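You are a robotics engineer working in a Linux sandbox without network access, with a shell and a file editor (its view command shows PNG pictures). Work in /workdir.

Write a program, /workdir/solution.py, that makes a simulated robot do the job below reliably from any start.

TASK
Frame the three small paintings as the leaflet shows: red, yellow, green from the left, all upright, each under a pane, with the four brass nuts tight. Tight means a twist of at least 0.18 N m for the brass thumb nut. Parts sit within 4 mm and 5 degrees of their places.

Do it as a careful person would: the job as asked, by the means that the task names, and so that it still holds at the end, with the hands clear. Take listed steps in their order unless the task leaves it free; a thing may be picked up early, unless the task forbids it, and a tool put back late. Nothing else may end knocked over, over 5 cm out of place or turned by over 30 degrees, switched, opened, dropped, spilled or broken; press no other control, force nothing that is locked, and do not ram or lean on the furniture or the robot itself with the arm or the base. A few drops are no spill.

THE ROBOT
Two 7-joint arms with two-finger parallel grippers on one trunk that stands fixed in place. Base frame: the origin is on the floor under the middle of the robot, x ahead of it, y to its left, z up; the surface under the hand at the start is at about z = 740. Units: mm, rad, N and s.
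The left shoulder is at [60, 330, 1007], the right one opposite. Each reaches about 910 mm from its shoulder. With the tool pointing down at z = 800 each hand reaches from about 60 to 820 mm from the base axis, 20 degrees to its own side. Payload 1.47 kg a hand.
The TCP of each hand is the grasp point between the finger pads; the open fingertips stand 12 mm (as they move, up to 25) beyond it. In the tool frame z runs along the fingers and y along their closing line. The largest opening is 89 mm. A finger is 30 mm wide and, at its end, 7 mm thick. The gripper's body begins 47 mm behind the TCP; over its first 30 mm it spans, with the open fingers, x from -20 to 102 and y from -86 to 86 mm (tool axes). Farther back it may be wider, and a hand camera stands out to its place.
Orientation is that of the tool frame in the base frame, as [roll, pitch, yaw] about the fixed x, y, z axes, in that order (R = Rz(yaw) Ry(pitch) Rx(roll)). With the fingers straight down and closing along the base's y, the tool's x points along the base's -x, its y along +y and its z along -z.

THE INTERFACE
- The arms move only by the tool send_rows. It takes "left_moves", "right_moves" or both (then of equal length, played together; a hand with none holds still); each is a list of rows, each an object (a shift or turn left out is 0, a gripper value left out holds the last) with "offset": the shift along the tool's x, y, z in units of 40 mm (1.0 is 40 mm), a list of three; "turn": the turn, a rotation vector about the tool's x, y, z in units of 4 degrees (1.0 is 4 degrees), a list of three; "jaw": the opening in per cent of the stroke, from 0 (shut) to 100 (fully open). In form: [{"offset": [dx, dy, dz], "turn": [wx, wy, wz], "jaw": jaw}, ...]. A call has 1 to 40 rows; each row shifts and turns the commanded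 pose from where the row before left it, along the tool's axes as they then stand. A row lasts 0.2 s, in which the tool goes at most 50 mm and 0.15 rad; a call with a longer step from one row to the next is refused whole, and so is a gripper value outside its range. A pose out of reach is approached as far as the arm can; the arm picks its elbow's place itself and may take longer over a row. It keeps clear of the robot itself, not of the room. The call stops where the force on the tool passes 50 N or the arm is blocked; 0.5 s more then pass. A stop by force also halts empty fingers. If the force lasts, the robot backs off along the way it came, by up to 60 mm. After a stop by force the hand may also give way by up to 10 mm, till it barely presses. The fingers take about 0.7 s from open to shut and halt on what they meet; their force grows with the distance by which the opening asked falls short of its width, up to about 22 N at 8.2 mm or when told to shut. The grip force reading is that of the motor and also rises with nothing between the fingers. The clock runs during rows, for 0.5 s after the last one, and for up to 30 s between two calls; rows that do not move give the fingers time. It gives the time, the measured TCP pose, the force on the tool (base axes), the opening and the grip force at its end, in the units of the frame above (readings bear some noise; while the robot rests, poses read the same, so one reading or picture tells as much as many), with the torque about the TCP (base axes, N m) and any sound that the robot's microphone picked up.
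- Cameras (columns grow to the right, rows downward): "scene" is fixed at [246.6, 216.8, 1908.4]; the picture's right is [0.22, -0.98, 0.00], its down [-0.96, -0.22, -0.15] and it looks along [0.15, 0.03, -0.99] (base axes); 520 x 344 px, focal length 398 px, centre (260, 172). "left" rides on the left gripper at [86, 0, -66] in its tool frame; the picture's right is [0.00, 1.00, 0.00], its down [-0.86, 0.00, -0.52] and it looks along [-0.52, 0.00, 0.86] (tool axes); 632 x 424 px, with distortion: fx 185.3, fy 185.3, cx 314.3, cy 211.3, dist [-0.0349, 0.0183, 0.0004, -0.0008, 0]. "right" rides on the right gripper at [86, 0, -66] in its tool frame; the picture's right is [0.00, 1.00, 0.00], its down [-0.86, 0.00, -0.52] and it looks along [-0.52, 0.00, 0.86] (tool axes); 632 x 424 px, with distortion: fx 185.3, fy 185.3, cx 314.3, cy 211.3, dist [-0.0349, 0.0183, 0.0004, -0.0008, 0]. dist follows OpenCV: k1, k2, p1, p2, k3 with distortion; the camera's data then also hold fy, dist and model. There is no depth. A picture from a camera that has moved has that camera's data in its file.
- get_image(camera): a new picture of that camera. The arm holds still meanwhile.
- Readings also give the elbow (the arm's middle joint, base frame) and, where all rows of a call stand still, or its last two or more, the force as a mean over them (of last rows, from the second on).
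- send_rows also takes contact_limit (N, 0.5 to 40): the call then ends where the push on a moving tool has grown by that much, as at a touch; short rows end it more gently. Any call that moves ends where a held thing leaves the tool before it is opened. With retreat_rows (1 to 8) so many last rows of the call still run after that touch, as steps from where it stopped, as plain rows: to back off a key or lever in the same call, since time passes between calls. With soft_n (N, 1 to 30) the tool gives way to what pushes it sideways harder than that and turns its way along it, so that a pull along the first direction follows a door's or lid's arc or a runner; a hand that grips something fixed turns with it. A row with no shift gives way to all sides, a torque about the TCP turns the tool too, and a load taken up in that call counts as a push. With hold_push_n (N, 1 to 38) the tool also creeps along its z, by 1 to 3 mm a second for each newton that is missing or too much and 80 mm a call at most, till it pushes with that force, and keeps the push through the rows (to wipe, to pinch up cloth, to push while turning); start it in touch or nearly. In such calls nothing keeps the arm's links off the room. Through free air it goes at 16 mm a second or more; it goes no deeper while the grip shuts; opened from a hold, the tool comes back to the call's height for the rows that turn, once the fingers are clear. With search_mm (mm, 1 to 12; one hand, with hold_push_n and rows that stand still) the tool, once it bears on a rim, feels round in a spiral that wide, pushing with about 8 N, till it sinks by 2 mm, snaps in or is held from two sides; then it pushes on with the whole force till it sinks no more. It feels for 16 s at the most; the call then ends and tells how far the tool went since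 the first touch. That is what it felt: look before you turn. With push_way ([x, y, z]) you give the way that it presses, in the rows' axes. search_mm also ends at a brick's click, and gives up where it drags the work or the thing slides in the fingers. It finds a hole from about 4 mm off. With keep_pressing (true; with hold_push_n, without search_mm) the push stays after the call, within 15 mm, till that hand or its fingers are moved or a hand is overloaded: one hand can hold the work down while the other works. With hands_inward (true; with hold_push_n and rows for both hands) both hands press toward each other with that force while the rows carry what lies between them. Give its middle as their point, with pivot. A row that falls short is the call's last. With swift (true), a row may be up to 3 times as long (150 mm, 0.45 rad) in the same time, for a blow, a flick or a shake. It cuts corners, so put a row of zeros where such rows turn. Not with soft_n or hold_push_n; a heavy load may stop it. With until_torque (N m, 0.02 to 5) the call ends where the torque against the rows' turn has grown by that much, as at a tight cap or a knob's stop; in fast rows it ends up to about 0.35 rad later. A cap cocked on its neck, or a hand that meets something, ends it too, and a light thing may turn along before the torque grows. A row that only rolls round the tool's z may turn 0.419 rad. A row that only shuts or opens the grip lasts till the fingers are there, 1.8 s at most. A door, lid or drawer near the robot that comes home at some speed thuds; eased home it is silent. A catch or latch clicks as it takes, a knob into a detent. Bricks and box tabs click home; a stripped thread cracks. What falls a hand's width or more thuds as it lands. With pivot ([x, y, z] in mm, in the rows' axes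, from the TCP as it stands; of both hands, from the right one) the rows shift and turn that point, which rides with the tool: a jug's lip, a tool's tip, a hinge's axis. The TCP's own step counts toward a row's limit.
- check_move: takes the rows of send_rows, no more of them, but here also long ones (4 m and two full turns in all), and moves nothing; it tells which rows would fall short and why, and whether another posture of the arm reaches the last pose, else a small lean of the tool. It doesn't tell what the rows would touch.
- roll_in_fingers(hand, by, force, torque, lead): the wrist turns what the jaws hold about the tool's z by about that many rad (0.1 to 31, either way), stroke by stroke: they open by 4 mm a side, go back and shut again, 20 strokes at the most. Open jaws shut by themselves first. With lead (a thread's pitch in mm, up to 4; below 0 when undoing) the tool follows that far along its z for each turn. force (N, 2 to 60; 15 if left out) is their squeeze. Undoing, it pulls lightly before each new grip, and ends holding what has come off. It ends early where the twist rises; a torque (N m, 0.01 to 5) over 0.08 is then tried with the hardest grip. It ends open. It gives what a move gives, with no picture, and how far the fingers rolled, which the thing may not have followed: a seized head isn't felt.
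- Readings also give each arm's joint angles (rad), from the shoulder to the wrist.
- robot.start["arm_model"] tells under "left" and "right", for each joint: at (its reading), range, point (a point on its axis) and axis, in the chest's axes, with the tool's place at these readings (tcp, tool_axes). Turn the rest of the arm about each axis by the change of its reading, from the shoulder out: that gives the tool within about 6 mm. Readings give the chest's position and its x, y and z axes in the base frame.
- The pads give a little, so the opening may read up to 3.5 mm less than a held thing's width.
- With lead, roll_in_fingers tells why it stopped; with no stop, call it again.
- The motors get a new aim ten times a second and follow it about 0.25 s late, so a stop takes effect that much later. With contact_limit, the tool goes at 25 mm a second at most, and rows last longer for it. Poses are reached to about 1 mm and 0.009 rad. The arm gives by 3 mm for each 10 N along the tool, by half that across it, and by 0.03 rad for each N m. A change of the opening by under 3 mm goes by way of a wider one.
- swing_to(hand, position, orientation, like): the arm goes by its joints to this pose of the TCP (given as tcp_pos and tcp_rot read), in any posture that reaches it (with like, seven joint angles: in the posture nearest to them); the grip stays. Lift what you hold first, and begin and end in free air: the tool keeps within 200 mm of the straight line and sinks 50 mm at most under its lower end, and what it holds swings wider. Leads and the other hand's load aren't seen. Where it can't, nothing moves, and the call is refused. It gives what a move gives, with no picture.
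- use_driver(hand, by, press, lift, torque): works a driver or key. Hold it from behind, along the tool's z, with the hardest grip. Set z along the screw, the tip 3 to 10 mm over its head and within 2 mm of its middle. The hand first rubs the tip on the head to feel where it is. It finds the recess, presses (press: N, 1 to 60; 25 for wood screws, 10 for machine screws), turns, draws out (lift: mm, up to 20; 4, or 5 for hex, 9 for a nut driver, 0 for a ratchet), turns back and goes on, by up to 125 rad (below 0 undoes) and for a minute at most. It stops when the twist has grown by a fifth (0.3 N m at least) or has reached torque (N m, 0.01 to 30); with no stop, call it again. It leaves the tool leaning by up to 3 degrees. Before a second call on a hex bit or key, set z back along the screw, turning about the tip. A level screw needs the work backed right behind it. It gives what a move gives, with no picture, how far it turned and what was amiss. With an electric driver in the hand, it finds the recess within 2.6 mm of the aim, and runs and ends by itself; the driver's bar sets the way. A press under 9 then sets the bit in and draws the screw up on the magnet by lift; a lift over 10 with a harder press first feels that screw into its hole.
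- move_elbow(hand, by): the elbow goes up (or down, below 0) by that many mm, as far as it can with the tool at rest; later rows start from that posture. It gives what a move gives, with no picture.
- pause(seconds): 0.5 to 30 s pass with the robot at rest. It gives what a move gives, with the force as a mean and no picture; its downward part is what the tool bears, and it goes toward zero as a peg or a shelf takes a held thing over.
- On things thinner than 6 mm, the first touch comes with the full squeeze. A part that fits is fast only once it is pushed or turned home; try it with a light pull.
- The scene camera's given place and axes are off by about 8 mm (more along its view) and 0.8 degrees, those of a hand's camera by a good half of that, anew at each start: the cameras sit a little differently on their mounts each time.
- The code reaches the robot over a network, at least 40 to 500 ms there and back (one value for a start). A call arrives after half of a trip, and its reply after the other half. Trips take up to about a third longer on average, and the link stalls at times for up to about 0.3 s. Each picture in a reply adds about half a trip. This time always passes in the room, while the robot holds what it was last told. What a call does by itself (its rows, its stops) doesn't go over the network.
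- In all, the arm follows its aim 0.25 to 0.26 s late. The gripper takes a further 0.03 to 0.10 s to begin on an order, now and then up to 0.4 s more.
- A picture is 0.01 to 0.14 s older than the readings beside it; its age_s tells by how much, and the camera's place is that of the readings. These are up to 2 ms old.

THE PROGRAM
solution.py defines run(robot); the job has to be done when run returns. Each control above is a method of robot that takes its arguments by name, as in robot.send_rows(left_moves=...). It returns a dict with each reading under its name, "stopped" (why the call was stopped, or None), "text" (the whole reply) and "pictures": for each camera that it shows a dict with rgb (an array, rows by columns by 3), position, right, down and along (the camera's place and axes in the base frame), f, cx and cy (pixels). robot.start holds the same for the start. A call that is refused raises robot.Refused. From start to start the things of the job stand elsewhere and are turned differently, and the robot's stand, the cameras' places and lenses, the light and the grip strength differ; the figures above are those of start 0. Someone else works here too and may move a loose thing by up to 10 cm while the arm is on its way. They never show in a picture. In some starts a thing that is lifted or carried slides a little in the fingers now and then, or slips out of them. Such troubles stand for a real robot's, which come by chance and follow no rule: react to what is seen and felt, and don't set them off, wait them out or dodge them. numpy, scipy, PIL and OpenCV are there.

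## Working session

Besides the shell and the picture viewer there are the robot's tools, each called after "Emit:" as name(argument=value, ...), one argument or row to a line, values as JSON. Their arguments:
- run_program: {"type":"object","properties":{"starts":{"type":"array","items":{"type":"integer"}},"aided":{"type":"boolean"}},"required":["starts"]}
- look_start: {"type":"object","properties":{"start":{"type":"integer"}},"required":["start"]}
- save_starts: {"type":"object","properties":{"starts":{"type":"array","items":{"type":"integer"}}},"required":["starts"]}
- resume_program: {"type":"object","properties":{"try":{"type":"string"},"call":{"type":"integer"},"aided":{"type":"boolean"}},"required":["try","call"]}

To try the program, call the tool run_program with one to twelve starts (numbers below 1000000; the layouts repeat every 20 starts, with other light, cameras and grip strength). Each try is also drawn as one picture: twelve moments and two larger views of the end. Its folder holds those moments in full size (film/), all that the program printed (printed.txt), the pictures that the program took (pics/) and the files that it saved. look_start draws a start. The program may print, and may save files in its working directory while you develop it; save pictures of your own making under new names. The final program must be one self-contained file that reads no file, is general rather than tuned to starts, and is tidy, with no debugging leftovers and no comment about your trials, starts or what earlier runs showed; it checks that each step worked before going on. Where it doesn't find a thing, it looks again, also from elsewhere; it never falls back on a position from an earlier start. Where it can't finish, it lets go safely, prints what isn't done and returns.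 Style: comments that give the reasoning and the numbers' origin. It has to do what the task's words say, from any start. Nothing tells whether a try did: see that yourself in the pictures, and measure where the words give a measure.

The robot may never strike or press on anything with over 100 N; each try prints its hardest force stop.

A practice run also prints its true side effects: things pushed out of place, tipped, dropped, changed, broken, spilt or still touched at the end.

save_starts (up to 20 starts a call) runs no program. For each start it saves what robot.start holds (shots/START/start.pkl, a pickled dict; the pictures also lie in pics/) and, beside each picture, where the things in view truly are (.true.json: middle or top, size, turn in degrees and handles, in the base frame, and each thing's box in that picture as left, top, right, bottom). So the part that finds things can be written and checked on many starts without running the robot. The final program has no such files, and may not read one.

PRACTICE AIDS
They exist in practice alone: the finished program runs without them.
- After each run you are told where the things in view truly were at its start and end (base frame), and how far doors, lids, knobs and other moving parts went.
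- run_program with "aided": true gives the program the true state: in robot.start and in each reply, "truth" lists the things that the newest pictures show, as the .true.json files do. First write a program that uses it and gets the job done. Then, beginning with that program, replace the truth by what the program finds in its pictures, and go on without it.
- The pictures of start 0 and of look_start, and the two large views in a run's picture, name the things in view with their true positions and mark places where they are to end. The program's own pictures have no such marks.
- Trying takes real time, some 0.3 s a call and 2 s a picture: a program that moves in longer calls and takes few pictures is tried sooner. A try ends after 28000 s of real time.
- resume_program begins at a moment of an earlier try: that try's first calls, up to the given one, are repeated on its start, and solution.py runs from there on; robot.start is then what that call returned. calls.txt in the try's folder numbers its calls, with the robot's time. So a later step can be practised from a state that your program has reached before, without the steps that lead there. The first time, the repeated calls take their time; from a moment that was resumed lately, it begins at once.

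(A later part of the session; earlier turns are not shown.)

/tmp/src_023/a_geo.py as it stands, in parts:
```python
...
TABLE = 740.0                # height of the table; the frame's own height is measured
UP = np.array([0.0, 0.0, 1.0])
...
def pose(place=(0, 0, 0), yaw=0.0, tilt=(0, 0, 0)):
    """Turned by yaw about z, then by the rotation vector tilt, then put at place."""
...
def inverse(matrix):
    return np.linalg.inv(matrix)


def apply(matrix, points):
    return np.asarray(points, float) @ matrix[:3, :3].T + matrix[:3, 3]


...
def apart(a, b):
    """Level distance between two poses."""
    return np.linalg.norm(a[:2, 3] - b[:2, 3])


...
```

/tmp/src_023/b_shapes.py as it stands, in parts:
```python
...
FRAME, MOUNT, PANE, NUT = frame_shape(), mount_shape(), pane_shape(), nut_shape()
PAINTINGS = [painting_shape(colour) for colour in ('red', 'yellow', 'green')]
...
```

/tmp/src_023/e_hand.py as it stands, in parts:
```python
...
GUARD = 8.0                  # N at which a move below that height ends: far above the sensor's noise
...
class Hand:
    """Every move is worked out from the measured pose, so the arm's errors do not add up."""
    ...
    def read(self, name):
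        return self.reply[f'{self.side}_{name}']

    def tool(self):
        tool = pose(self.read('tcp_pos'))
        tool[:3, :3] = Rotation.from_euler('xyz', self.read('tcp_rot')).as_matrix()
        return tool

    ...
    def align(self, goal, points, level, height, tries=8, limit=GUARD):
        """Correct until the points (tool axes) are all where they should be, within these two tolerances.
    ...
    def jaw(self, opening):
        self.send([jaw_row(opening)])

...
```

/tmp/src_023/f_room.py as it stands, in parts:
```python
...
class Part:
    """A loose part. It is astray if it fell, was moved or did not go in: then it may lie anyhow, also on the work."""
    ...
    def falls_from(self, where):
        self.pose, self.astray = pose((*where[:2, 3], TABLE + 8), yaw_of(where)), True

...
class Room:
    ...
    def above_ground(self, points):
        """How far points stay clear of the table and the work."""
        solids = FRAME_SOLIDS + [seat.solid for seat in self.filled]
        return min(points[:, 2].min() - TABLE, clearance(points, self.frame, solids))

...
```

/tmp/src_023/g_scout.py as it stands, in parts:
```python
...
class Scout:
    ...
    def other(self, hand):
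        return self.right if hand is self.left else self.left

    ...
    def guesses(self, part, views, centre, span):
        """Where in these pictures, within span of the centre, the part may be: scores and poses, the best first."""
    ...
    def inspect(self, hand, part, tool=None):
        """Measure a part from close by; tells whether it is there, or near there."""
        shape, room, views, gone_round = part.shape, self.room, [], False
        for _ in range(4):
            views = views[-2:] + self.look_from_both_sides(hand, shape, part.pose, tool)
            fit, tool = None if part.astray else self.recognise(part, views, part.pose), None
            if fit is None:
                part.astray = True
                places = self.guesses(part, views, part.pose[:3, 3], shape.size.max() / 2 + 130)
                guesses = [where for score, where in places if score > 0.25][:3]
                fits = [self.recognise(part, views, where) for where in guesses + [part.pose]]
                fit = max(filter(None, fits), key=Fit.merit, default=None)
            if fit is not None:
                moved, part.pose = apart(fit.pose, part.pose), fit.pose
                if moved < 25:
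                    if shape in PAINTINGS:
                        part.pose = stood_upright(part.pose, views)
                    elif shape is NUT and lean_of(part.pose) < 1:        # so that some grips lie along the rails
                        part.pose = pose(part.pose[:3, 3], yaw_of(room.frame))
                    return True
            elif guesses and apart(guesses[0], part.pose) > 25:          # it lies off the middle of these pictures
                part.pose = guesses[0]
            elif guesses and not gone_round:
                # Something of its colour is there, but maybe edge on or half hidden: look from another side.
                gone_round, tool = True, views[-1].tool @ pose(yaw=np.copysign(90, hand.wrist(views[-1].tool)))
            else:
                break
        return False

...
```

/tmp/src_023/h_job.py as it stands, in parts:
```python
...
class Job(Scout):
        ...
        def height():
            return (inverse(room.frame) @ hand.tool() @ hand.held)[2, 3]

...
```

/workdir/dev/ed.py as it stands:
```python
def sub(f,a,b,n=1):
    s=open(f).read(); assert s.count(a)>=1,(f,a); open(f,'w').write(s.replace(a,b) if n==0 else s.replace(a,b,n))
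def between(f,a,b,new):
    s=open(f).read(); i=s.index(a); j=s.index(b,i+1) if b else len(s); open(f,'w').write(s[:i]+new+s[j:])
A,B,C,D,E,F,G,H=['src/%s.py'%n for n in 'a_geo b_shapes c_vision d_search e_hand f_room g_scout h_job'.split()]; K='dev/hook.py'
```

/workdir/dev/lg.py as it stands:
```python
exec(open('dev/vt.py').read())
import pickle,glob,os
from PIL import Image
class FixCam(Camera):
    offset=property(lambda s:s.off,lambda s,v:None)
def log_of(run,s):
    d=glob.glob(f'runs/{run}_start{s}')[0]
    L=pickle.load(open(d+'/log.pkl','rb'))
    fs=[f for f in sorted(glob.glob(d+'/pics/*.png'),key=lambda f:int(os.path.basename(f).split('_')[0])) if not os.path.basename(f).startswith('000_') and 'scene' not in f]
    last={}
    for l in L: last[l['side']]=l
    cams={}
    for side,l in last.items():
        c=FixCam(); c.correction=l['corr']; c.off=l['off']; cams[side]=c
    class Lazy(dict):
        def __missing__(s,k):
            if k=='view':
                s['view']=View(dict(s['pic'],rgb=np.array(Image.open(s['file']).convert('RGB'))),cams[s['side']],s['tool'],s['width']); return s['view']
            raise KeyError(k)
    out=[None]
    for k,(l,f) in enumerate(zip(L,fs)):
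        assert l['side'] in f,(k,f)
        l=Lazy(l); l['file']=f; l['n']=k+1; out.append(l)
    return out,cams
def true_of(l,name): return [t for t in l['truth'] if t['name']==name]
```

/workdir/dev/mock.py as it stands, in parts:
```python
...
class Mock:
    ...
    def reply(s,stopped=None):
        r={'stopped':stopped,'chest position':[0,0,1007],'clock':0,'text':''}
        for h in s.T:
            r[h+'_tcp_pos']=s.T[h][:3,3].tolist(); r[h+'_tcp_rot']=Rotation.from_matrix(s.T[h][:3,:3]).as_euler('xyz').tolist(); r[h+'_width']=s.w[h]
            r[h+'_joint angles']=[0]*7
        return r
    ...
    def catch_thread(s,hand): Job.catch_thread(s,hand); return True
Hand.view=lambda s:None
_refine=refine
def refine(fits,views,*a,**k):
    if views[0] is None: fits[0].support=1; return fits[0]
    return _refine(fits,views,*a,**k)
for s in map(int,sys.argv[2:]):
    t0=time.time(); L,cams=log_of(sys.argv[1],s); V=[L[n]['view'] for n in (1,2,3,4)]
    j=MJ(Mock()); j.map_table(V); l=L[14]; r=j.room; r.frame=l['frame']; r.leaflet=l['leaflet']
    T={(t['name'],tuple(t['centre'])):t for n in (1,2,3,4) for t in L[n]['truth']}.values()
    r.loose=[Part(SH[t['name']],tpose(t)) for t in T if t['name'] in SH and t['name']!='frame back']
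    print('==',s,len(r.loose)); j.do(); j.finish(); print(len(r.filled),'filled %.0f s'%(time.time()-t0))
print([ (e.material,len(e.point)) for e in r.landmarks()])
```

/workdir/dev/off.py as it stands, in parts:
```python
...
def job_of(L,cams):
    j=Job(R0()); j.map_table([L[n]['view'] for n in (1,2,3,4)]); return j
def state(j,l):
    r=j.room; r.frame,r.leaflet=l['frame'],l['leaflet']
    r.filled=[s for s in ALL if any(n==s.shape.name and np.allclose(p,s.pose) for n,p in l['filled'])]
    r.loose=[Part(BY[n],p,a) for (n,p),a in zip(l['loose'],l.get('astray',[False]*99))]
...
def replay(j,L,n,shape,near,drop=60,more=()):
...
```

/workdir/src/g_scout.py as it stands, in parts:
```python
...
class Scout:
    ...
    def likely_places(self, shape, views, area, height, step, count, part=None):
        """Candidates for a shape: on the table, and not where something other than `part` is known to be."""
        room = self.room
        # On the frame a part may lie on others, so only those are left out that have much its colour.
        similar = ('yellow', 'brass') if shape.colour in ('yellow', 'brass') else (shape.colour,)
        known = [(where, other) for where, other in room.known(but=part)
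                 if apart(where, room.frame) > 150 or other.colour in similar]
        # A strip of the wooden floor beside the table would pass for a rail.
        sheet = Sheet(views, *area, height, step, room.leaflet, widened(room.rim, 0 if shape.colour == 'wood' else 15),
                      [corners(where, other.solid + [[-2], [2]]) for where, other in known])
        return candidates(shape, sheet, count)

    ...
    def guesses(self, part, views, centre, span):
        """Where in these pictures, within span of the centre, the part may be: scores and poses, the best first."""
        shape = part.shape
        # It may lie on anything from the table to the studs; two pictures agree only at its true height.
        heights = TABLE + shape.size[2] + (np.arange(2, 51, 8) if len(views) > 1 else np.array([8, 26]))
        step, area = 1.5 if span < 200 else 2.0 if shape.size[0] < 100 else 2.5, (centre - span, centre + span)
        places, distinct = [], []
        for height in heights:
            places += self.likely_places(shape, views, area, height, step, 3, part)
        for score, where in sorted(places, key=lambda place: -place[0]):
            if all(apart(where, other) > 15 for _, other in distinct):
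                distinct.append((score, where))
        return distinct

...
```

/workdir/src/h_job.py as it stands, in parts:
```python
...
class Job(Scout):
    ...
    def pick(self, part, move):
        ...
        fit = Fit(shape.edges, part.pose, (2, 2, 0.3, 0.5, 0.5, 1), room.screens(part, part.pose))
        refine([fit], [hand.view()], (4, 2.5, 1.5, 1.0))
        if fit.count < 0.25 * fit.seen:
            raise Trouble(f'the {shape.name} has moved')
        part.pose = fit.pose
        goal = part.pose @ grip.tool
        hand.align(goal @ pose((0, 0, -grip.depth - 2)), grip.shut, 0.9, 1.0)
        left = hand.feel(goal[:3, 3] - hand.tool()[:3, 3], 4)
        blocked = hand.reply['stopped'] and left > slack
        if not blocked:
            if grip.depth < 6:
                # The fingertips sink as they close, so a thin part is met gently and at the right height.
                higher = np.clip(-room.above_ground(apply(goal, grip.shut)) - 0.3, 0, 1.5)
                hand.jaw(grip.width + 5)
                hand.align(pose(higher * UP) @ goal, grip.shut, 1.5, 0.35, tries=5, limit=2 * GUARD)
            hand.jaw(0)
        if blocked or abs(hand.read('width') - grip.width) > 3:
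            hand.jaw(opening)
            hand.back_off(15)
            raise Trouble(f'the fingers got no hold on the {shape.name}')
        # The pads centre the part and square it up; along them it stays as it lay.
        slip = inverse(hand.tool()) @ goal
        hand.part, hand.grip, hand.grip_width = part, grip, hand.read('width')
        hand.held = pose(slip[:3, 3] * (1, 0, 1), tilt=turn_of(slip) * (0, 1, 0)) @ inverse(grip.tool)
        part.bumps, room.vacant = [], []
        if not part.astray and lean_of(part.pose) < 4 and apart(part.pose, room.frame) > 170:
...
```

```bash
cd /workdir && python - <<'E'
exec(open('dev/ed.py').read())
sub(H,'''        blocked = hand.reply['stopped'] and left > slack
        if not blocked:
            if grip.depth < 6:
                # The fingertips sink as they close, so a thin part is met gently and at the right height.
                higher = np.clip(-room.above_ground(apply(goal, grip.shut)) - 0.3, 0, 1.5)
                hand.jaw(grip.width + 5)
                hand.align(pose(higher * UP) @ goal, grip.shut, 1.5, 0.35, tries=5, limit=2 * GUARD)
            hand.jaw(0)
''','''        blocked = hand.reply['stopped'] and left > slack
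        if not blocked and grip.depth < 6:
            # The fingertips sink as they close, so a thin part is met gently and at the right height.
            aim = pose(np.clip(-room.above_ground(apply(goal, grip.shut)) - 0.3, 0, 1.5) * UP) @ goal
            hand.jaw(grip.width + 5)
            hand.align(aim, grip.shut, 1.5, 0.35, tries=5, limit=2 * GUARD)
            blocked = (inverse(hand.tool()) @ aim)[2, 3] > 1.5       # so high, the pads would ride up onto it
        if not blocked:
            hand.jaw(0)
''')
sub(G,'''        # On the frame a part may lie on others, so only those are left out that have much its colour.
        similar = ('yellow', 'brass') if shape.colour in ('yellow', 'brass') else (shape.colour,)
        known = [(where, other) for where, other in room.known(but=part)
                 if apart(where, room.frame) > 150 or other.colour in similar]
''','''        # On the frame, or higher than a tray, a part may lie on others: only those of much its colour are left out.
        similar = ('yellow', 'brass') if shape.colour in ('yellow', 'brass') else (shape.colour,)
        on_top = part is not None and height - shape.size[2] > TABLE + 15
        known = [(where, other) for where, other in room.known(but=part)
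                 if other.colour in similar or apart(where, room.frame) > 150 and not on_top]
''')
sub(G,'''            if all(apart(where, other) > 15 for _, other in distinct):
''','''            if score > 0.1 and all(apart(where, other) > 15 for _, other in distinct):
''')
E
cat dev/o1.py dev/o2.py; cat dev/vt.py | head -40; grep -c "measure\*" runs/02[23]_start*/trace.txt
```

```text
exec(open('dev/off.py').read())
# every inspect pair that shows a displaced part (tilted, or on the frame and not seated)
for run,s in [a.split('/') for a in sys.argv[1:]]:
    L,cams=log_of(run,s); j=job_of(L,cams); n=10; done=[]
    while n<len(L)-1:
        a,b=L[n],L[n+1]
        if a['stack'][-1]==b['stack'][-1]=='inspect' and a['side']==b['side']:
            mid=(a['tool'][:3,3]+b['tool'][:3,3])/2
            for t in a['truth']:
                sh=SH.get(t['name'])
                if sh in (None,FRAME) or np.linalg.norm(mid[:2]-t['centre'][:2])>90+sh.size.max()/4: continue
                w=tpose(t); onf=clearance([t['centre']],a['frame'],box(300,150,0,70))<=0
                seated=any(x.shape is sh and np.linalg.norm((a['frame']@x.pose@sh.middle)[:3,3]-t['centre'])<2.5 for x in ALL) or t['centre'][2]<764 and onf and t['tilt']<2
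                key=(t['name'],tuple(t['centre']))
                if (t['tilt']>4 or onf) and not seated and done.count(key)<(2 if sh is NUT else 1):
                    done.append(key); print(run,s,'#',n,t['name'],t['centre'],'tilt',t['tilt'],'on frame' if onf else '')
                    replay(j,L,n,sh,pose((*(mid[:2]*.4+np.array(t['centre'][:2])*.6),0),t['yaw']+25))
            n+=1
        n+=1
exec(open('dev/off.py').read())
# phantoms: look for a part where there is none; stage as in the real job
import random; random.seed(1)
for run,s in [a.split('/') for a in sys.argv[1:]]:
    L,cams=log_of(run,s); j=job_of(L,cams); n=10; pairs=[]
    while n<len(L)-1:
        a,b=L[n],L[n+1]
        if a['stack'][-1]==b['stack'][-1] in('inspect','locate_frame') and a['side']==b['side']: pairs.append(n); n+=1
        n+=1
    for sh,lo,hi in ((PANE,3,6),(PANE,3,6),(PANE,0,3),(SHORT_RAIL,7,9),(LONG_RAIL,9,11),(NUT,11,15),(NUT,11,15)):
        ns=[n for n in pairs if lo<=len(L[n]['filled'])<hi]
        if not ns: continue
        n=random.choice(ns); l=L[n]; state(j,l); V=[l['view'],L[n+1]['view']]; mid=(l['tool'][:3,3]+L[n+1]['tool'][:3,3])/2
        part=Part(sh,None); part.falls_from(pose(mid,30)); t0=time.time()
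        g=[(q,w) for q,w in j.guesses(part,V,part.pose[:3,3],sh.size.max()/2+130) if q>.25][:3]
        out=[(q,j.recognise(part,V,w)) for q,w in g+[(0,part.pose)]]
        print(s,n,sh.name,'%.0fs'%(time.time()-t0),' '.join('%.2f'%q for q,_ in out),*['\n      sup %.2f n %d %s %s'%(f.support,f.count,f.pose[:3,3].round(),err(sh,f.pose,l)) for q,f in out if f])
import sys,time; sys.path.insert(0,'dev')
from data import *; import build
exec(compile(build.source(),'sol','exec'))
np.set_printoptions(precision=2,suppress=True,linewidth=200)
SH={'frame back':FRAME,'window mount':MOUNT,'acrylic pane':PANE,'brass thumb nut':NUT,'short frame rail':SHORT_RAIL,'long frame rail':LONG_RAIL,**{p.name:p for p in PAINTINGS}}
def toolpose(read,side):
    T=np.eye(4); T[:3,:3]=Rotation.from_euler('xyz',read[side+'_tcp_rot']).as_matrix(); T[:3,3]=read[side+'_tcp_pos']; return T
def views_of(s,run='008'):
    L,T=load(s,run); cams={'left':Camera(),'right':Camera()}
    for l in L: l['view']=View(l['pic'],cams[l['side']],toolpose(l['read'],l['side']),l['read'][l['side']+'_width'])
    return L,T,cams
def tpose(t):
    return pose((*t['centre'][:2],t['centre'][2]-t['size'][2]/2),t['yaw'])
def draw(view,fits,zoom=3,radius=1.5,crop=None):
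    im=cv2.resize(view.lens['rgb'],None,fx=zoom,fy=zoom,interpolation=cv2.INTER_CUBIC); allp=[]
    for f in fits:
        for e in f.edges:
            P,n,q,ok=trace(view,e,f.pose,radius,f.screens)
            if not len(P): continue
            px=view.project(P); allp.append(px)
            for a,b,g,nn in zip(px,q,ok,n):
                c=(0,0,255) if not g else (0,255,0) if abs((a-b)@nn)<.7 else (255,0,255)
                cv2.circle(im,tuple((((a+.5)*zoom-.5)*16).astype(int).tolist()),20,c,-1,cv2.LINE_AA,4)
    if crop:
        c=(np.vstack(allp).mean(0)*zoom).astype(int) if allp else np.array([316,212])*zoom
        x=int(np.clip(c[0]-crop[0]//2,0,im.shape[1]-crop[0])); y=int(np.clip(c[1]-crop[1]//2,0,im.shape[0]-crop[1])); im=im[y:y+crop[1],x:x+crop[0]]
    return im
def sheet(ims,n,name='t'):
    ims=list(ims)
    while len(ims)%n: ims.append(ims[0]*0)
    cv2.imwrite(f'view/{name}.png',np.vstack([np.hstack(ims[i:i+n]) for i in range(0,len(ims),n)])[:,:,::-1])
def desc(f): return '%s yaw %.2f tilt %s sup %.2f n %d'%(f.pose[:3,3],yaw_of(f.pose),tilt_of(f.pose)[:2],f.support,f.count)
def calib(L,T,cams,show=False):
    for side,names in(('left',('frame back','window mount')),('right',[p.name for p in PAINTINGS])):
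        V=[l['view'] for l in L if l['side']==side and l['name'] in('cal','survey')]
        ts=[t for t in T if t['name'] in names]
        F=[Fit(SH[t['name']].edges,tpose(t),LEVEL) for t in ts]; t0=time.time()
        refine(F,V,(8,6,4,2.5,1.5,1,1),cams[side])
        if show:
            print(side,cams[side].correction[:3,3],turn_of(cams[side].correction),'%.1fs'%(time.time()-t0))
runs/022_start20/trace.txt:6
runs/022_start21/trace.txt:23
runs/022_start22/trace.txt:8
runs/022_start24/trace.txt:31
runs/022_start25/trace.txt:26
runs/022_start27/trace.txt:24
runs/022_start28/trace.txt:24
runs/022_start32/trace.txt:32
runs/022_start33/trace.txt:8
runs/022_start35/trace.txt:338
runs/022_start36/trace.txt:61
runs/022_start39/trace.txt:22
runs/023_start23/trace.txt:5
runs/023_start25/trace.txt:15
runs/023_start26/trace.txt:8
runs/023_start29/trace.txt:34
runs/023_start30/trace.txt:69
runs/023_start31/trace.txt:9
runs/023_start34/trace.txt:29
runs/023_start35/trace.txt:30
runs/023_start36/trace.txt:22
runs/023_start37/trace.txt:26
runs/023_start38/trace.txt:44
runs/023_start39/trace.txt:26
```

```bash
cd /workdir && grep -n "inspect\|measure\|search" runs/023_start25/trace.txt | cut -c1-200 | head -40; time (python dev/o1.py 023/25 023/36 2>&1 | cut -c1-170 > /tmp/o1a.txt & python dev/o1.py 023/38 023/29 2>&1 | cut -c1-170 > /tmp/o1b.txt; wait); cat /tmp/o1a.txt /tmp/o1b.txt | grep -v share | head -120
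```

```text
14:  70.1 inspect right red painting (585.0 -175.0 751.0 y-90.8 t0.0)
15:  94.3   measure # [13, 14] (585.2 -174.9 754.4 y-90.0 t0.5) sup 1.00 n 144 TRUE-ERR [0.1 0.1 0.4] yaw 0.0 tilt 0
26: 114.7   inspect left red painting (406.9 165.7 748.0 y-46.6 t0.0)
27: 127.5     measure* # [16, 17] (406.4 177.0 755.0 y-31.7 t35.2) sup 0.98 n 141 TRUE-ERR [-0.1 -0.1  0.5] yaw 0.3 tilt 35
28: 127.5     measure* # [16, 17] (406.4 177.0 755.0 y-31.7 t35.2) sup 0.99 n 142 TRUE-ERR [-0.1 -0.1  0.5] yaw 0.3 tilt 35
43: 175.7   inspect left red painting (455.4 30.1 748.0 y59.9 t0.0)
46: 191.1     measure* # [19, 20] (455.0 29.3 739.9 y59.7 t0.7) sup 1.00 n 144 TRUE-ERR [-0.  -0.7 -0.1] yaw -0.3 tilt 0
47: 191.1     measure* # [19, 20] (472.1 22.5 788.1 y-29.8 t2.8) sup 0.48 n 69 TRUE-ERR [17.2 -7.5 48.1] yaw -89.8 tilt 0
48: 191.1     measure* # [19, 20] (455.0 29.3 739.9 y59.7 t0.7) sup 1.00 n 144 TRUE-ERR [-0.  -0.7 -0.1] yaw -0.3 tilt 0
53: 205.8   inspect left red painting (455.0 29.3 739.9 y59.7 t0.7)
54: 212.3     measure* # [22, 23] (425.5 37.0 740.1 y59.5 t0.8) sup 1.00 n 144 TRUE-ERR [-0.5  0.   0.1] yaw 0.5 tilt 0
55: 212.3     measure* # [22, 23] (440.2 27.2 768.5 y156.7 t64.1) sup 0.47 n 45 TRUE-ERR [16.3 -8.1 26.8] yaw 97.7 tilt 0
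56: 212.3     measure* # [22, 23] (445.1 30.0 722.6 y-126.4 t50.9) sup 0.53 n 48 TRUE-ERR [ 17.   -6.  -18.5] yaw 174.6 tilt 0
57: 225.3     measure* # [22, 23, 24, 25] (425.6 37.1 740.0 y59.6 t0.8) sup 0.98 n 281 TRUE-ERR [-0.4  0.2  0. ] yaw 0.6 tilt 0
58: 225.3     measure* # [22, 23, 24, 25] (440.5 32.5 772.2 y-33.2 t50.6) sup 0.32 n 70 TRUE-ERR [13.7 -6.6 31.1] yaw -92.2 tilt 0
59: 225.3     measure* # [22, 23, 24, 25] (425.6 37.1 740.0 y59.6 t0.8) sup 0.98 n 281 TRUE-ERR [-0.4  0.2  0. ] yaw 0.6 tilt 0
80: 290.5 inspect right yellow painting (585.0 -262.0 751.0 y-90.8 t0.0)
82: 299.8   measure # [28, 29] (585.0 -262.0 754.3 y-89.9 t0.2) sup 1.00 n 144 TRUE-ERR [-0.  -0.   0.3] yaw 0.1 tilt 0
91: 317.7 !! right stopped in row 16 (right hand): the held thing left the tool; the commanded pose is now the measured one [] [0.141, 0.539, 0.344, 1.737, -0.222, 0.901, -1.297] (587.6 -85.3 833.8 y-
92: 317.7 inspect right yellow painting (587.4 -84.3 748.0 y17.3 t0.0)
93: 321.0   measure* # [31, 32] (581.6 -82.8 761.8 y94.5 t51.0) sup 0.38 n 54 TRUE-ERR [ 9.8 13.7  0.7] yaw 82.5 tilt 0
94: 321.0 inspect -> NOT FOUND
95: 321.0 search yellow painting
104: 407.5   inspect right yellow painting (560.0 -132.0 748.0 y-50.2 t0.0)
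105: 415.8     measure* # [48, 49] (562.9 -136.8 748.7 y-42.8 t52.8) sup 0.35 n 39 TRUE-ERR [-13.2 -42.  -12.5] yaw -54.8 tilt 0
106: 415.8   inspect -> NOT FOUND
107: 415.8   inspect right yellow painting (576.0 -96.0 766.0 y14.5 t0.0)
109: 428.5     measure* # [50, 51] (573.8 -96.3 760.0 y11.9 t0.7) sup 1.00 n 144 TRUE-ERR [-0.2 -0.3  0. ] yaw -0.1 tilt 0
110: 428.5 inspect right yellow painting (587.4 -84.3 748.0 y17.3 t0.0)
111: 437.0   measure* # [52, 53] (581.2 -102.7 742.7 y3.0 t69.7) sup 0.46 n 33 TRUE-ERR [  9.8  -5.7 -19.3] yaw -9.0 tilt 0
112: 437.0 inspect -> NOT FOUND
023 25 # 16 red painting [405.0, 178.0, 757.0] tilt 35 
    guess 0.57 [405. 179.] -> sup 0.98 n 141 merit 0.89 E [-0.1 -0.1  0.5] yaw 0.3 lean 35/35 z 757
    guess 0.00 [399. 166.] -> sup 0.98 n 141 merit 0.89 E [-0.1 -0.1  0.5] yaw 0.3 lean 35/35 z 757
   6.8 s
023 36 # 18 red painting [436.0, -112.0, 755.0] tilt 13 
    guess 0.78 [ 436. -111.] -> sup 1.00 n 144 merit 0.91 E [ 0.2 -0.7 -0.3] yaw -0.3 lean 13/13 z 755
    guess 0.51 [ 452. -111.] -> None
    guess 0.00 [ 425. -110.] -> None
   10.3 s
023 36 # 21 red painting [437.0, -110.0, 754.0] tilt 12 
    guess 0.73 [ 437. -111.] -> sup 1.00 n 144 merit 0.91 E [-0.2 -0.4  0.3] yaw 0.4 lean 11/12 z 754
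    guess 0.00 [ 434. -124.] -> sup 0.81 n 116 merit 0.73 E [-0.3 -0.2  1.3] yaw 0.3 lean 7/12 z 754
   7.1 s
023 38 # 35 acrylic pane [604.0, -42.0, 757.0] tilt 22 
    guess 0.42 [609. -43.] -> sup 0.98 n 126 merit 0.88 E [-0.  0.  0.] yaw -0.5 lean 21/22 z 757
    guess 0.40 [522. -51.] -> None
    guess 0.38 [602. -91.] -> None
    guess 0.00 [593. -42.] -> sup 0.98 n 126 merit 0.88 E [-0.  0.  0.] yaw -0.5 lean 21/22 z 757
   16.7 s
023 38 # 38 acrylic pane [608.0, -41.0, 758.0] tilt 22 
    guess 0.40 [607. -36.] -> sup 1.00 n 115 merit 0.88 E [-0.5  0.4 -1. ] yaw -0.3 lean 21/22 z 758
    guess 0.38 [528. -52.] -> None
    guess 0.37 [604. -90.] -> None
    guess 0.00 [595. -42.] -> sup 1.00 n 115 merit 0.88 E [-0.5  0.4 -1. ] yaw -0.3 lean 21/22 z 758
   15.8 s
023 38 # 48 acrylic pane [553.0, 142.0, 767.0] tilt 0 on frame
    guess 0.69 [550. 145.] -> sup 0.94 n 92 merit 0.81 E [-0.3  0.8 -0.5] yaw -0.2 lean 1/0 z 767
    guess 0.52 [537. 157.] -> None
    guess 0.44 [562. 135.] -> sup 0.93 n 91 merit 0.81 E [-0.3  0.8 -0.5] yaw -0.2 lean 1/0 z 767
    guess 0.00 [548. 136.] -> None
   14.5 s
023 38 # 51 acrylic pane [551.0, 146.0, 767.0] tilt 0 on frame
    guess 0.41 [601. 292.] -> None
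    guess 0.40 [580. 277.] -> None
    guess 0.40 [553. 145.] -> sup 0.87 n 76 merit 0.75 E [-0.  -0.2 -0.2] yaw 0.0 lean 0/0 z 767
    guess 0.00 [541. 185.] -> None
   13.8 s
023 38 # 65 acrylic pane [562.0, 35.0, 767.0] tilt 0 on frame
    guess 0.60 [533.  35.] -> None
    guess 0.55 [563.  36.] -> sup 0.82 n 78 merit 0.71 E [-0.3  1.3  1.1] yaw 0.8 lean 2/0 z 767
    guess 0.45 [557.  54.] -> sup 0.78 n 53 merit 0.64 E [-11.2   7.1  -2. ] yaw 83.7 lean 12/0 z 767
    guess 0.00 [554.  39.] -> sup 0.78 n 76 merit 0.67 E [2.  1.3 2. ] yaw -0.9 lean 2/0 z 767
   16.0 s
023 38 # 68 acrylic pane [562.0, 37.0, 767.0] tilt 0 on frame
    guess 0.55 [535.  40.] -> None
    guess 0.46 [551.  50.] -> sup 0.72 n 47 merit 0.59 E [-11.9   7.6  -2.9] yaw 84.2 lean 12/0 z 767
    guess 0.40 [568.  62.] -> sup 0.58 n 46 merit 0.49 E [ 3.5 24.5 24.5] yaw -89.4 lean 3/0 z 767
    guess 0.00 [551.  37.] -> sup 0.69 n 53 merit 0.58 E [-2.6  0.5 -1.2] yaw 1.2 lean 4/0 z 767
   15.5 s
023 38 # 80 short frame rail [400.0, -331.0, 755.0] tilt 7 
    guess 0.94 [ 399. -327.] -> sup 0.85 n 202 merit 0.80 E [-0.   0.2 -0.4] yaw -0.1 lean 7/7 z 755
    guess 0.68 [ 402. -312.] -> sup 0.86 n 204 merit 0.81 E [-0.1  0.2 -0.3] yaw -0.1 lean 7/7 z 755
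    guess 0.39 [ 384. -295.] -> None
    guess 0.00 [ 401. -335.] -> None
   12.5 s
023 29 # 16 red painting [631.0, 221.0, 760.0] tilt 25 
    guess 0.76 [628. 221.] -> sup 0.99 n 143 merit 0.90 E [-0.4  0.4  0.1] yaw 0.3 lean 25/25 z 760
    guess 0.00 [618. 218.] -> sup 0.99 n 142 merit 0.89 E [-0.4  0.4  0.1] yaw 0.3 lean 25/25 z 760
   7.2 s
023 29 # 26 yellow painting [450.0, 234.0, 759.0] tilt 23 
    guess 0.51 [444. 232.] -> sup 1.00 n 144 merit 0.91 E [ 0.1 -0.3 -0. ] yaw -0.5 lean 24/23 z 759
    guess 0.47 [459. 226.] -> sup 1.00 n 144 merit 0.91 E [ 0.1 -0.4 -0. ] yaw -0.5 lean 24/23 z 759
    guess 0.00 [441. 235.] -> sup 1.00 n 144 merit 0.91 E [ 0.1 -0.3 -0. ] yaw -0.4 lean 24/23 z 759
   8.9 s
023 29 # 33 green painting [583.0, 340.0, 758.0] tilt 38 
    guess 0.36 [583. 347.] -> sup 0.83 n 120 merit 0.75 E [-0.   3.7 -2.3] yaw 0.2 lean 32/38 z 758
    guess 0.29 [582. 332.] -> sup 0.55 n 79 merit 0.50 E [-2.3  0.5  4. ] yaw 6.5 lean 33/38 z 758
    guess 0.00 [582. 352.] -> None
   8.7 s
023 29 # 43 acrylic pane [629.0, 200.0, 759.0] tilt 27 
    guess 0.37 [630. 205.] -> sup 1.00 n 88 merit 0.85 E [ 0.1  0.2 -0.1] yaw 0.3 lean 27/27 z 759
    guess 0.32 [615. 196.] -> sup 1.00 n 87 merit 0.85 E [ 0.1  0.3 -0.1] yaw 0.3 lean 27/27 z 759
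    guess 0.30 [573. 319.] -> None
    guess 0.00 [616. 203.] -> sup 1.00 n 87 merit 0.85 E [ 0.1  0.2 -0.1] yaw 0.3 lean 27/27 z 759
   15.0 s
023 29 # 53 acrylic pane [497.0, 12.0, 758.0] tilt 18 
    guess 0.49 [496.  13.] -> sup 0.97 n 99 merit 0.85 E [-0.   0.2  0.5] yaw 0.6 lean 18/18 z 758
    guess 0.29 [481. -35.] -> sup 0.59 n 44 merit 0.49 E [-15.8 -47.7  -3.7] yaw 2.1 lean 12/18 z 758
    guess 0.27 [366.  82.] -> None
    guess 0.00 [499.  32.] -> sup 0.97 n 98 merit 0.84 E [-0.1  0.2  0.4] yaw 0.6 lean 18/18 z 758
   15.2 s
023 29 # 63 acrylic pane [538.0, 27.0, 762.0] tilt 22 
    guess 0.55 [538.  26.] -> sup 0.99 n 95 merit 0.86 E [ 0.1 -0.3  0.6] yaw -0.1 lean 22/22 z 762
    guess 0.32 [397.  77.] -> None
    guess 0.31 [410.  68.] -> None
    guess 0.00 [535.  37.] -> sup 0.99 n 100 merit 0.86 E [ 0.1 -0.3  0.6] yaw -0.1 lean 22/22 z 762
   15.1 s
real	2m59.610s
user	3m22.021s
sys	0m1.211s
```

```bash
cd /workdir && cat > /tmp/q.py <<'E'
exec(open('dev/off.py').read())
L,cams=log_of('023',25); j=job_of(L,cams)
replay(j,L,31,PAINTINGS[1],pose((587.4,-84.3,748),17))
L,cams=log_of('023',38); j=job_of(L,cams)
print([(t['name'],t['centre']) for t in L[51]['truth']])
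state(j,L[51]); V=[L[51]['view'],L[52]['view']]; near=pose((541,185,748),0)
j.room.loose=[p for p in j.room.loose if p.shape is not PANE or apart(p.pose,near)>60]
part=Part(PANE,near); part.falls_from(near)
for s,w in j.guesses(part,V,part.pose[:3,3],168)[:8]: print('%.2f'%s,w[:3,3])
E
python /tmp/q.py; grep -n "# \[51, 52\]" runs/023_start38/trace.txt | cut -c1-200
```

```text
    share 0.49
    guess 0.45 [575. -98.] -> sup 1.00 n 144 merit 0.91 E [-0.1 -0.   0.3] yaw -0.2 lean 1/0 z 763
    guess 0.00 [587. -84.] -> None
   8.1 s
[('frame back', [571.0, 127.0, 765.0]), ('red painting', [572.0, 209.0, 757.0]), ('acrylic pane', [551.0, 146.0, 767.0]), ('yellow painting', [571.0, 128.0, 757.0]), ('acrylic pane', [640.0, -175.0, 756.0]), ('green painting', [570.0, 45.0, 757.0]), ('acrylic pane', [640.0, -262.0, 756.0]), ('window mount', [527.0, 393.0, 756.0]), ('short frame rail', [400.0, -331.0, 755.0]), ('long frame rail', [491.0, 619.0, 747.0]), ('short frame rail', [397.0, 156.0, 747.0]), ('long frame rail', [531.0, 552.0, 761.0]), ('brass thumb nut', [457.0, -230.0, 753.0]), ('brass thumb nut', [458.0, -295.0, 753.0]), ('brass thumb nut', [405.0, -230.0, 753.0]), ('brass thumb nut', [345.0, -361.0, 747.0])]
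0.41 [601.  291.5 774. ]
0.40 [553.  144.5 758. ]
0.40 [580.  276.5 790. ]
0.40 [583.  225.5 790. ]
0.39 [613.  303.5 758. ]
0.39 [629.5 269.  742. ]
0.36 [611.5 254.  758. ]
0.36 [566.5 269.  742. ]
198: 633.8     measure* # [51, 52] (593.3 219.6 781.7 y176.3 t61.2) sup 0.32 n 36 TRUE-ERR [42.4 75.3 15.7] yaw 84.3 tilt 0
199: 633.8     measure* # [51, 52] (550.9 145.9 764.9 y-87.7 t0.5) sup 0.88 n 66 TRUE-ERR [-0.1 -0.2 -0.1] yaw 0.3 tilt 0
200: 633.8     measure* # [51, 52] (629.7 271.7 738.1 y88.5 t62.8) sup 0.14 n 13 TRUE-ERR [ 78.9 123.9 -28. ] yaw -3.5 tilt 0
201: 633.8     measure* # [51, 52] (524.3 203.3 772.8 y100.5 t35.5) sup 0.28 n 15 TRUE-ERR [-25.6  56.9   7.4] yaw 8.5 tilt 0
```

```bash
cd /workdir && sed -i 's/guesses = \[where for score, where in places if score > 0.25\]\[:3\]/guesses = [where for score, where in places if score > 0.25][:4]/' src/g_scout.py && python - <<'E'
s=open('dev/mock.py').read()
s=s.replace("Hand.view=lambda s:None","""Hand.view=lambda s:None
_follow=Hand.follow; EDGE=[]
def follow(s,path,*a,**k):
    if s.part:
        d=[cv2.pointPolygonTest(j.room.rim,tuple(map(float,(t@s.held@s.part.shape.middle)[:2,3])),True) for t in path]
        EDGE.append((round(min(d)),sum(x<10 for x in d),s.part.shape.name))
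    return _follow(s,path,*a,**k)
Hand.follow=follow""")
s=s.replace("print(len(r.filled),'filled","print('rim',r.rim.min(0),r.rim.max(0),sorted(EDGE)[:4]); EDGE.clear(); print(len(r.filled),'filled")
open('dev/mock.py','w').write(s)
E
(python dev/mock.py 018 3 5 6 8 9 10 11 12 14 17 18 19 > /tmp/m1.txt 2>&1 & python dev/mock.py 017 0 1 2 4 7 13 15 16 > /tmp/m2.txt 2>&1; wait); grep -hv "pick" /tmp/m1.txt /tmp/m2.txt | cut -c1-220; grep -hc RELAY /tmp/m1.txt /tmp/m2.txt
```

```text
== 3 15
rim [ 426. -458.] [958. 740.] [(-4, 1, 'nut'), (-4, 1, 'nut'), (-4, 1, 'nut'), (-4, 1, 'nut')]
15 filled 38 s
== 5 15
rim [ 374. -462.] [958. 744.] [(13, 0, 'nut'), (13, 0, 'nut'), (21, 0, 'nut'), (41, 0, 'nut')]
15 filled 14 s
== 6 15
rim [ 376. -456.] [958. 740.] [(34, 0, 'nut'), (34, 0, 'nut'), (34, 0, 'nut'), (34, 0, 'nut')]
15 filled 16 s
== 8 15
rim [ 326. -408.] [958. 796.] [(11, 0, 'short rail'), (11, 0, 'short rail'), (22, 0, 'short rail'), (50, 0, 'nut')]
15 filled 11 s
== 9 15
rim [ 272. -408.] [958. 796.] [(28, 0, 'nut'), (28, 0, 'nut'), (31, 0, 'nut'), (31, 0, 'nut')]
15 filled 11 s
== 10 15
rim [ 426. -556.] [958. 642.] [(12, 0, 'nut'), (12, 0, 'nut'), (12, 0, 'nut'), (12, 0, 'nut')]
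15 filled 59 s
== 11 15
rim [ 426. -460.] [958. 740.] [(32, 0, 'nut'), (32, 0, 'nut'), (32, 0, 'nut'), (32, 0, 'nut')]
15 filled 43 s
== 12 15
rim [ 326. -356.] [958. 840.] [(30, 0, 'nut'), (30, 0, 'nut'), (57, 0, 'nut'), (57, 0, 'nut')]
15 filled 9 s
== 14 15
rim [ 276. -456.] [958. 744.] [(77, 0, 'nut'), (77, 0, 'nut'), (77, 0, 'short rail'), (77, 0, 'short rail')]
15 filled 10 s
== 17 15
rim [ 228. -458.] [958. 740.] [(67, 0, 'nut'), (67, 0, 'nut'), (72, 0, 'nut'), (72, 0, 'nut')]
15 filled 11 s
== 18 15
rim [ 326. -456.] [958. 746.] [(17, 0, 'nut'), (17, 0, 'nut'), (41, 0, 'nut'), (71, 0, 'short rail')]
15 filled 18 s
== 19 15
rim [ 326. -456.] [958. 748.] [(13, 0, 'nut'), (13, 0, 'nut'), (38, 0, 'nut'), (52, 0, 'nut')]
15 filled 22 s
[('brass', 120), ('brass', 16), ('bore', 32), ('brass', 120), ('brass', 16), ('bore', 32), ('brass', 120), ('brass', 16), ('bore', 32), ('brass', 120), ('brass', 16), ('bore', 32)]
== 0 15
rim [ 276. -408.] [958. 794.] [(15, 0, 'nut'), (15, 0, 'nut'), (23, 0, 'nut'), (36, 0, 'short rail')]
15 filled 12 s
== 1 15
rim [ 374. -458.] [958. 740.] [(18, 0, 'nut'), (18, 0, 'nut'), (31, 0, 'nut'), (68, 0, 'short rail')]
15 filled 31 s
== 2 15
rim [ 276. -460.] [958. 740.] [(25, 0, 'nut'), (25, 0, 'nut'), (25, 0, 'nut'), (25, 0, 'nut')]
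15 filled 15 s
== 4 15
rim [ 276. -510.] [958. 692.] [(22, 0, 'nut'), (22, 0, 'nut'), (22, 0, 'nut'), (22, 0, 'nut')]
15 filled 12 s
== 7 15
rim [ 328. -560.] [958. 642.] [(26, 0, 'short rail'), (26, 0, 'short rail'), (44, 0, 'short rail'), (76, 0, 'nut')]
15 filled 14 s
== 13 15
rim [ 376. -406.] [958. 794.] [(16, 0, 'nut'), (16, 0, 'nut'), (37, 0, 'nut'), (44, 0, 'nut')]
15 filled 26 s
== 15 15
rim [ 428. -356.] [958. 840.] [(15, 0, 'nut'), (15, 0, 'nut'), (15, 0, 'nut'), (15, 0, 'nut')]
15 filled 53 s
== 16 15
rim [ 226. -458.] [958. 740.] [(27, 0, 'nut'), (27, 0, 'nut'), (36, 0, 'nut'), (67, 0, 'nut')]
15 filled 13 s
[('brass', 120), ('brass', 16), ('bore', 32), ('brass', 120), ('brass', 16), ('bore', 32), ('brass', 120), ('brass', 16), ('bore', 32), ('brass', 120), ('brass', 16), ('bore', 32)]
22
12
```

```bash
cd /workdir && cat src/b_shapes.py
```

```text
# ---------------------------------------------------------------------------
# The parts. Each has its origin in the middle of its underside. Sizes were
# measured with the hand cameras; every fit of the kit has 1 mm of play.
# ---------------------------------------------------------------------------

PITCH = 82.0                 # between pockets, and between the mount's windows
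STUDS = [(x, y) for x in (-133.0, 133.0) for y in (-60.0, 60.0)]
POCKET_FLOOR, FRAME_TOP, MOUNT_TOP, RAIL_TOP, STUD_TOP = 14.0, 24.0, 28.0, 42.0, 50.0
# The frame back as boxes: its floor, the walls along and between the pockets, and the studs.
# Those are made thick, so that none passes between the points that stand for a finger.
FRAME_SOLIDS = ([box(290, 144, 0, POCKET_FLOOR)] + [box(290, 33, 0, FRAME_TOP, 0, y) for y in (-55.5, 55.5)]
                + [box(width, 78, 0, FRAME_TOP, x) for x, width in ((-127, 36), (-41, 28), (41, 28), (127, 36))]
                + [box(12, 12, 0, STUD_TOP, x, y) for x, y in STUDS])
# The leaflet is an A3 card that leans back; its origin is the middle of its foot. The box is
# 10 mm too large each way, and thick enough to take in the stand behind the card.
LEAFLET, LEAFLET_LEAN = box(60, 440, -10, 307, x=30), 30.0

# How an edge of each material shows: weights on log (R, G, B), and by how much that sum is
# at least higher on the material than on what may lie behind it. Brass is yellow, or glares white.
# A pane is clear; only its side faces show, as teal lines.
CONTRAST = {'dark': [((0, -1.5, 1), 0.15)], 'ivory': [((0, 0, 1), 0.12)], 'print': [((0, 0, -1), 0.30)],
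            'wood': [((1, -1, 0), 0.10)], 'brass': [((0, 1, -1), 0.25), ((1, 0, 0), 0.35)],
            'bore': [((0, 1, 0), 0.25)], 'crease': [((1, 0, 0), 0.15)],
            'seam': [((-1, 0, 0), 0.08)], 'teal': [((-1, 1, 0), 0.015)]}
LINES = 'seam', 'teal'       # these show as thin lines, the others as steps
# The colours that an edge cannot be told from: a rail does not show against another, and a pane's side would
# pass for another's.
ALIKE = {'wood': ('wood', 'brass'), 'bore': ('wood', 'brass'), 'teal': ('teal',)}


class Edges:
    """Points on edges of one material, with the edge's direction and its two faces' normals."""

    def __init__(self, material, samples, solids=()):
        self.material, self.solids = material, solids
        self.point, self.along, self.face, self.other = (np.array(a, float) for a in zip(*samples))

    def shifted(self, by):
        return Edges(self.material, zip(self.point + by, self.along, self.face, self.other))


def rectangle(length, width, z, x=0.0, face=1, hollow=False, step=5.0):
    """Samples round the rim of a top (face 1) or underside (-1), short of the corners."""
    for axis, sign in itertools.product((0, 1), (-1, 1)):
        normal, along = np.eye(3)[axis] * sign, np.eye(3)[1 - axis]
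        half, span = (length, width)[axis] / 2, (length, width)[1 - axis] / 2 - 2.5
        for t in np.linspace(-span, span, max(5, int(2 * span / step))):
            yield normal * half + along * t + (x, 0, z), along, face * UP, -normal if hollow else normal


def circle(radius, z, x=0.0, face=1, hollow=False, count=16):
    for angle in np.arange(count) * 2 * np.pi / count:
        normal = np.array([np.cos(angle), np.sin(angle), 0])
        yield normal * radius + (x, 0, z), np.cross(UP, normal), face * UP, -normal if hollow else normal


def cylinder_side(radius, heights, count=24):
    """Lines up a cylinder's side; in each view two of them are its outline."""
    half = pose(yaw=180 / count)[:3, :3]
    for z in heights:
        for point, _, _, normal in circle(radius, z, count=count):
            yield point, UP, half @ normal, half.T @ normal


def block(solid):
    """Samples on the twelve edges of a box that is centred on the z axis."""
    (_, _, bottom), (x, y, top) = solid
    yield from rectangle(2 * x, 2 * y, top)
    yield from rectangle(2 * x, 2 * y, bottom, face=-1)
    for i, j, z in itertools.product((-1, 1), (-1, 1), np.linspace(bottom + 2, top - 2, 2)):
        yield (i * x, j * y, z), UP, (i, 0, 0), (0, j, 0)


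def stud_edges(bottom):
    """A stud as far as it stands out above the given height, up to where its point tapers."""
    top = STUD_TOP - 1.8
    return Edges('brass', [*circle(2.9, top), *cylinder_side(2.9, np.arange(top - 0.7, bottom + 1, -1.5))])


class Shape:
    """What is known of a kind of part.

    edges   what a pose is fitted to
    colour, stencil   the map and the pattern (+1 on the part, -1 off it) that it is searched with
    turns   the yaws that leave it the same
    holds   ways to grip it: (x, y, yaw of the tool, width)
    depth   how far below its top the fingertips go
    """

    def __init__(self, name, size, edges, colour, stencil, turns=(0, 180), holds=(), depth=0.0):
        self.name, self.size, self.edges = name, np.array(size, float), edges
        self.colour, self.stencil = colour, stencil
        self.turns, self.holds, self.depth = turns, holds, depth
        self.solid, self.middle = box(size[0], size[1], 0, size[2]), pose(size[2] / 2 * UP)
        # What it hides of other things, with a margin for its pose: a pane, only what is in line with its sides.
        self.blinds = [self.solid + [[-2], [2]]]
        if colour == 'teal':
            self.blinds = [box(7, 83, -1, 5, x=x) for x in (-26, 26)] + [box(59, 7, -1, 5, y=y) for y in (-38, 38)]
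        # The points that it can stand on.
        self.hull = np.vstack([e.point for e in edges]) if colour == 'brass' else corners(np.eye(4), self.solid)
        # A rail's edges are best seen from both its long sides, and the others' from both their ends.
        self.view_yaw = 0 if colour == 'wood' else 90
        # The stencil's score that is worth a close look, and the share of the edges that must be found then.
        # A chair or the table's edge gives a rail up to a half of both, a tray's blocks a pane nearly as much.
        self.likely, self.least = {'wood': (0.6, 0.6), 'teal': (0.48, 0.55)}.get(colour, (0.3, 0.45))
        # About how high its top is, on the table, a tray or a tray's blocks.
        self.height = TABLE + (11 if colour == 'teal' else 17)


def within(x, y, length, width):
    return (abs(x) <= length / 2) & (abs(y) <= width / 2)


def in_windows(x, y, length, width):
    return sum(within(x - k * PITCH, y, length, width) for k in (-1, 0, 1)) > 0


def patch(length, width):
    """A filled oblong in a clear border, whose ends count as much as its sides."""
    return lambda x, y: (1.0 * within(x, y, length - 4, width - 4)
                         - within(x, abs(y) - width / 2 - 7, length, 8) / length * width
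                         - within(abs(x) - length / 2 - 7, y, 8, width))


def frame_shape():
    # Pockets 54 x 78, joined by a channel 28 wide that breaks their long sides.
    pockets = [[s for s in rectangle(54, 78, FRAME_TOP, k * PITCH, hollow=True) if abs(s[0][1]) > 16]
               for k in (-1, 0, 1)]
    edges = [Edges('dark', samples) for samples in (rectangle(290, 144, FRAME_TOP), *pockets)]
    return Shape('frame back', (290, 144, FRAME_TOP), edges, 'dark',
                 lambda x, y: (1.0 * (within(x, y, 286, 140) & ~in_windows(x, y, 58, 82) & (abs(y) > 16))
                               - in_windows(x, y, 48, 72) - (within(x, y, 322, 176) & ~within(x, y, 302, 156))),
                 holds=[(k * PITCH, y, 0, 33) for k in (-1, 0, 1) for y in (-55.5, 55.5)], depth=7)


def mount_shape():
    windows = [s for k in (-1, 0, 1) for s in rectangle(46, 70, 4, k * PITCH, hollow=True)]
    # The stencil leaves out the border, so that it also fits once the rails cover that.
    return Shape('window mount', (290, 144, 4), [Edges('ivory', [*rectangle(290, 144, 4), *windows])], 'ivory',
                 lambda x, y: 1.0 * (within(x, y, 238, 92) & ~in_windows(x, y, 50, 74)) - in_windows(x, y, 42, 66),
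                 holds=[(x, y, 90, 36) for y in (0, -15, 15) for x in (-41, 41)], depth=4.8)


# A pad begins 3 mm above the fingertip, so a plate must be gripped deeper than that.
PLATE_HOLDS = [(0, y, 90, 52) for y in (0, -10, 10, -20, 20)] + [(x, 0, 0, 76) for x in (0, -10, 10)]


def painting_shape(colour):
    # The print inside the white border shows from every side and on every ground.
    edges = Edges('print', rectangle(47.8, 71.8, 6, step=3))
    return Shape(colour + ' painting', (52, 76, 6), [edges], colour, patch(48, 72), (0,), PLATE_HOLDS, 4.2)


def pane_shape():
    return Shape('pane', (52, 76, 4), [Edges('teal', rectangle(52, 76, 2, step=3))], 'teal',
                 lambda x, y: (1.0 * (within(x, y, 54, 78) & ~within(x, y, 49, 73))
                               - (within(x, y, 42, 66) | within(x, y, 70, 94) & ~within(x, y, 62, 86))),
                 holds=PLATE_HOLDS, depth=4.2)


def rail_shape(name, length, hole, tongue, holds):
    """Rails meet in half laps: tongues 25 long and 7 thick, below (0) or on top (7)."""
    slab, body = box(length, 24, tongue, tongue + 7), box(length - 50, 24, 7 - tongue, 14 - tongue)
    outline = [s for solid in (slab, body) for s in block(solid)
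               if s[0][2] != 7 or abs(s[0][0]) > length / 2 - 24]
    holes = [s for x in (-hole, hole) for s in circle(4, tongue + 7, x, hollow=True)]
    # The outline hardly changes as a rail rolls; the crease between its lit top and its dim side does.
    creases = [s for s in rectangle(length - 50 * (tongue == 0), 24, 14) if s[3][1]]
    edges = [Edges('wood', outline, (slab, body)), Edges('bore', holes), Edges('crease', creases)]
    if tongue:
        # A dark groove across the top marks where a tongue begins, whatever lies behind the rail.
        edges.append(Edges('seam', [s for s in rectangle(length - 50, 24, 14, step=2) if s[3][0]]))
    return Shape(name, (length, 24, 14), edges, 'wood', patch(length, 26),
                 holds=[(x, 0, 0, 24) for x in holds], depth=10.5)


def nut_shape():
    """A knurled head 10 high on a collar 4 high."""
    head = [*circle(12.2, 13.9, count=24), *circle(12.8, 4, face=-1, count=24), *cylinder_side(12.6, (6, 9, 12))]
    disc = [box(24, 9, 4, 14), box(9, 24, 4, 14), box(18, 18, 4, 14)]
    edges = [Edges('brass', head, [box(13, 13, 0, 3)]), Edges('brass', circle(9.2, 0, face=-1), disc),
             Edges('bore', [*circle(3.3, 14, hollow=True), *circle(3.3, 0, face=-1, hollow=True)])]
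    # The fingers are wider than a nut, so one that lies against a rail can only be taken off their middle.
    holds = [(0, 0, yaw, 26) for yaw in range(0, 180, 30)]
    holds += [(8, 0, 0, 26), (-8, 0, 0, 26), (0, 8, 90, 26), (0, -8, 90, 26)]
    return Shape('nut', (26, 26, 14), edges, 'brass',
                 lambda x, y: 1.0 * (np.hypot(x, y) < 12) - (abs(np.hypot(x, y) - 21) < 3),
                 range(0, 360, 30), holds, 10.5)


FRAME, MOUNT, PANE, NUT = frame_shape(), mount_shape(), pane_shape(), nut_shape()
PAINTINGS = [painting_shape(colour) for colour in ('red', 'yellow', 'green')]
SHORT_RAIL = rail_shape('short rail', 144, 60, 0, (0, -15, 15, -28, 28))
LONG_RAIL = rail_shape('long rail', 290, 133, 7, (-50, 50, -70, 70, -90, 90, 0))
```

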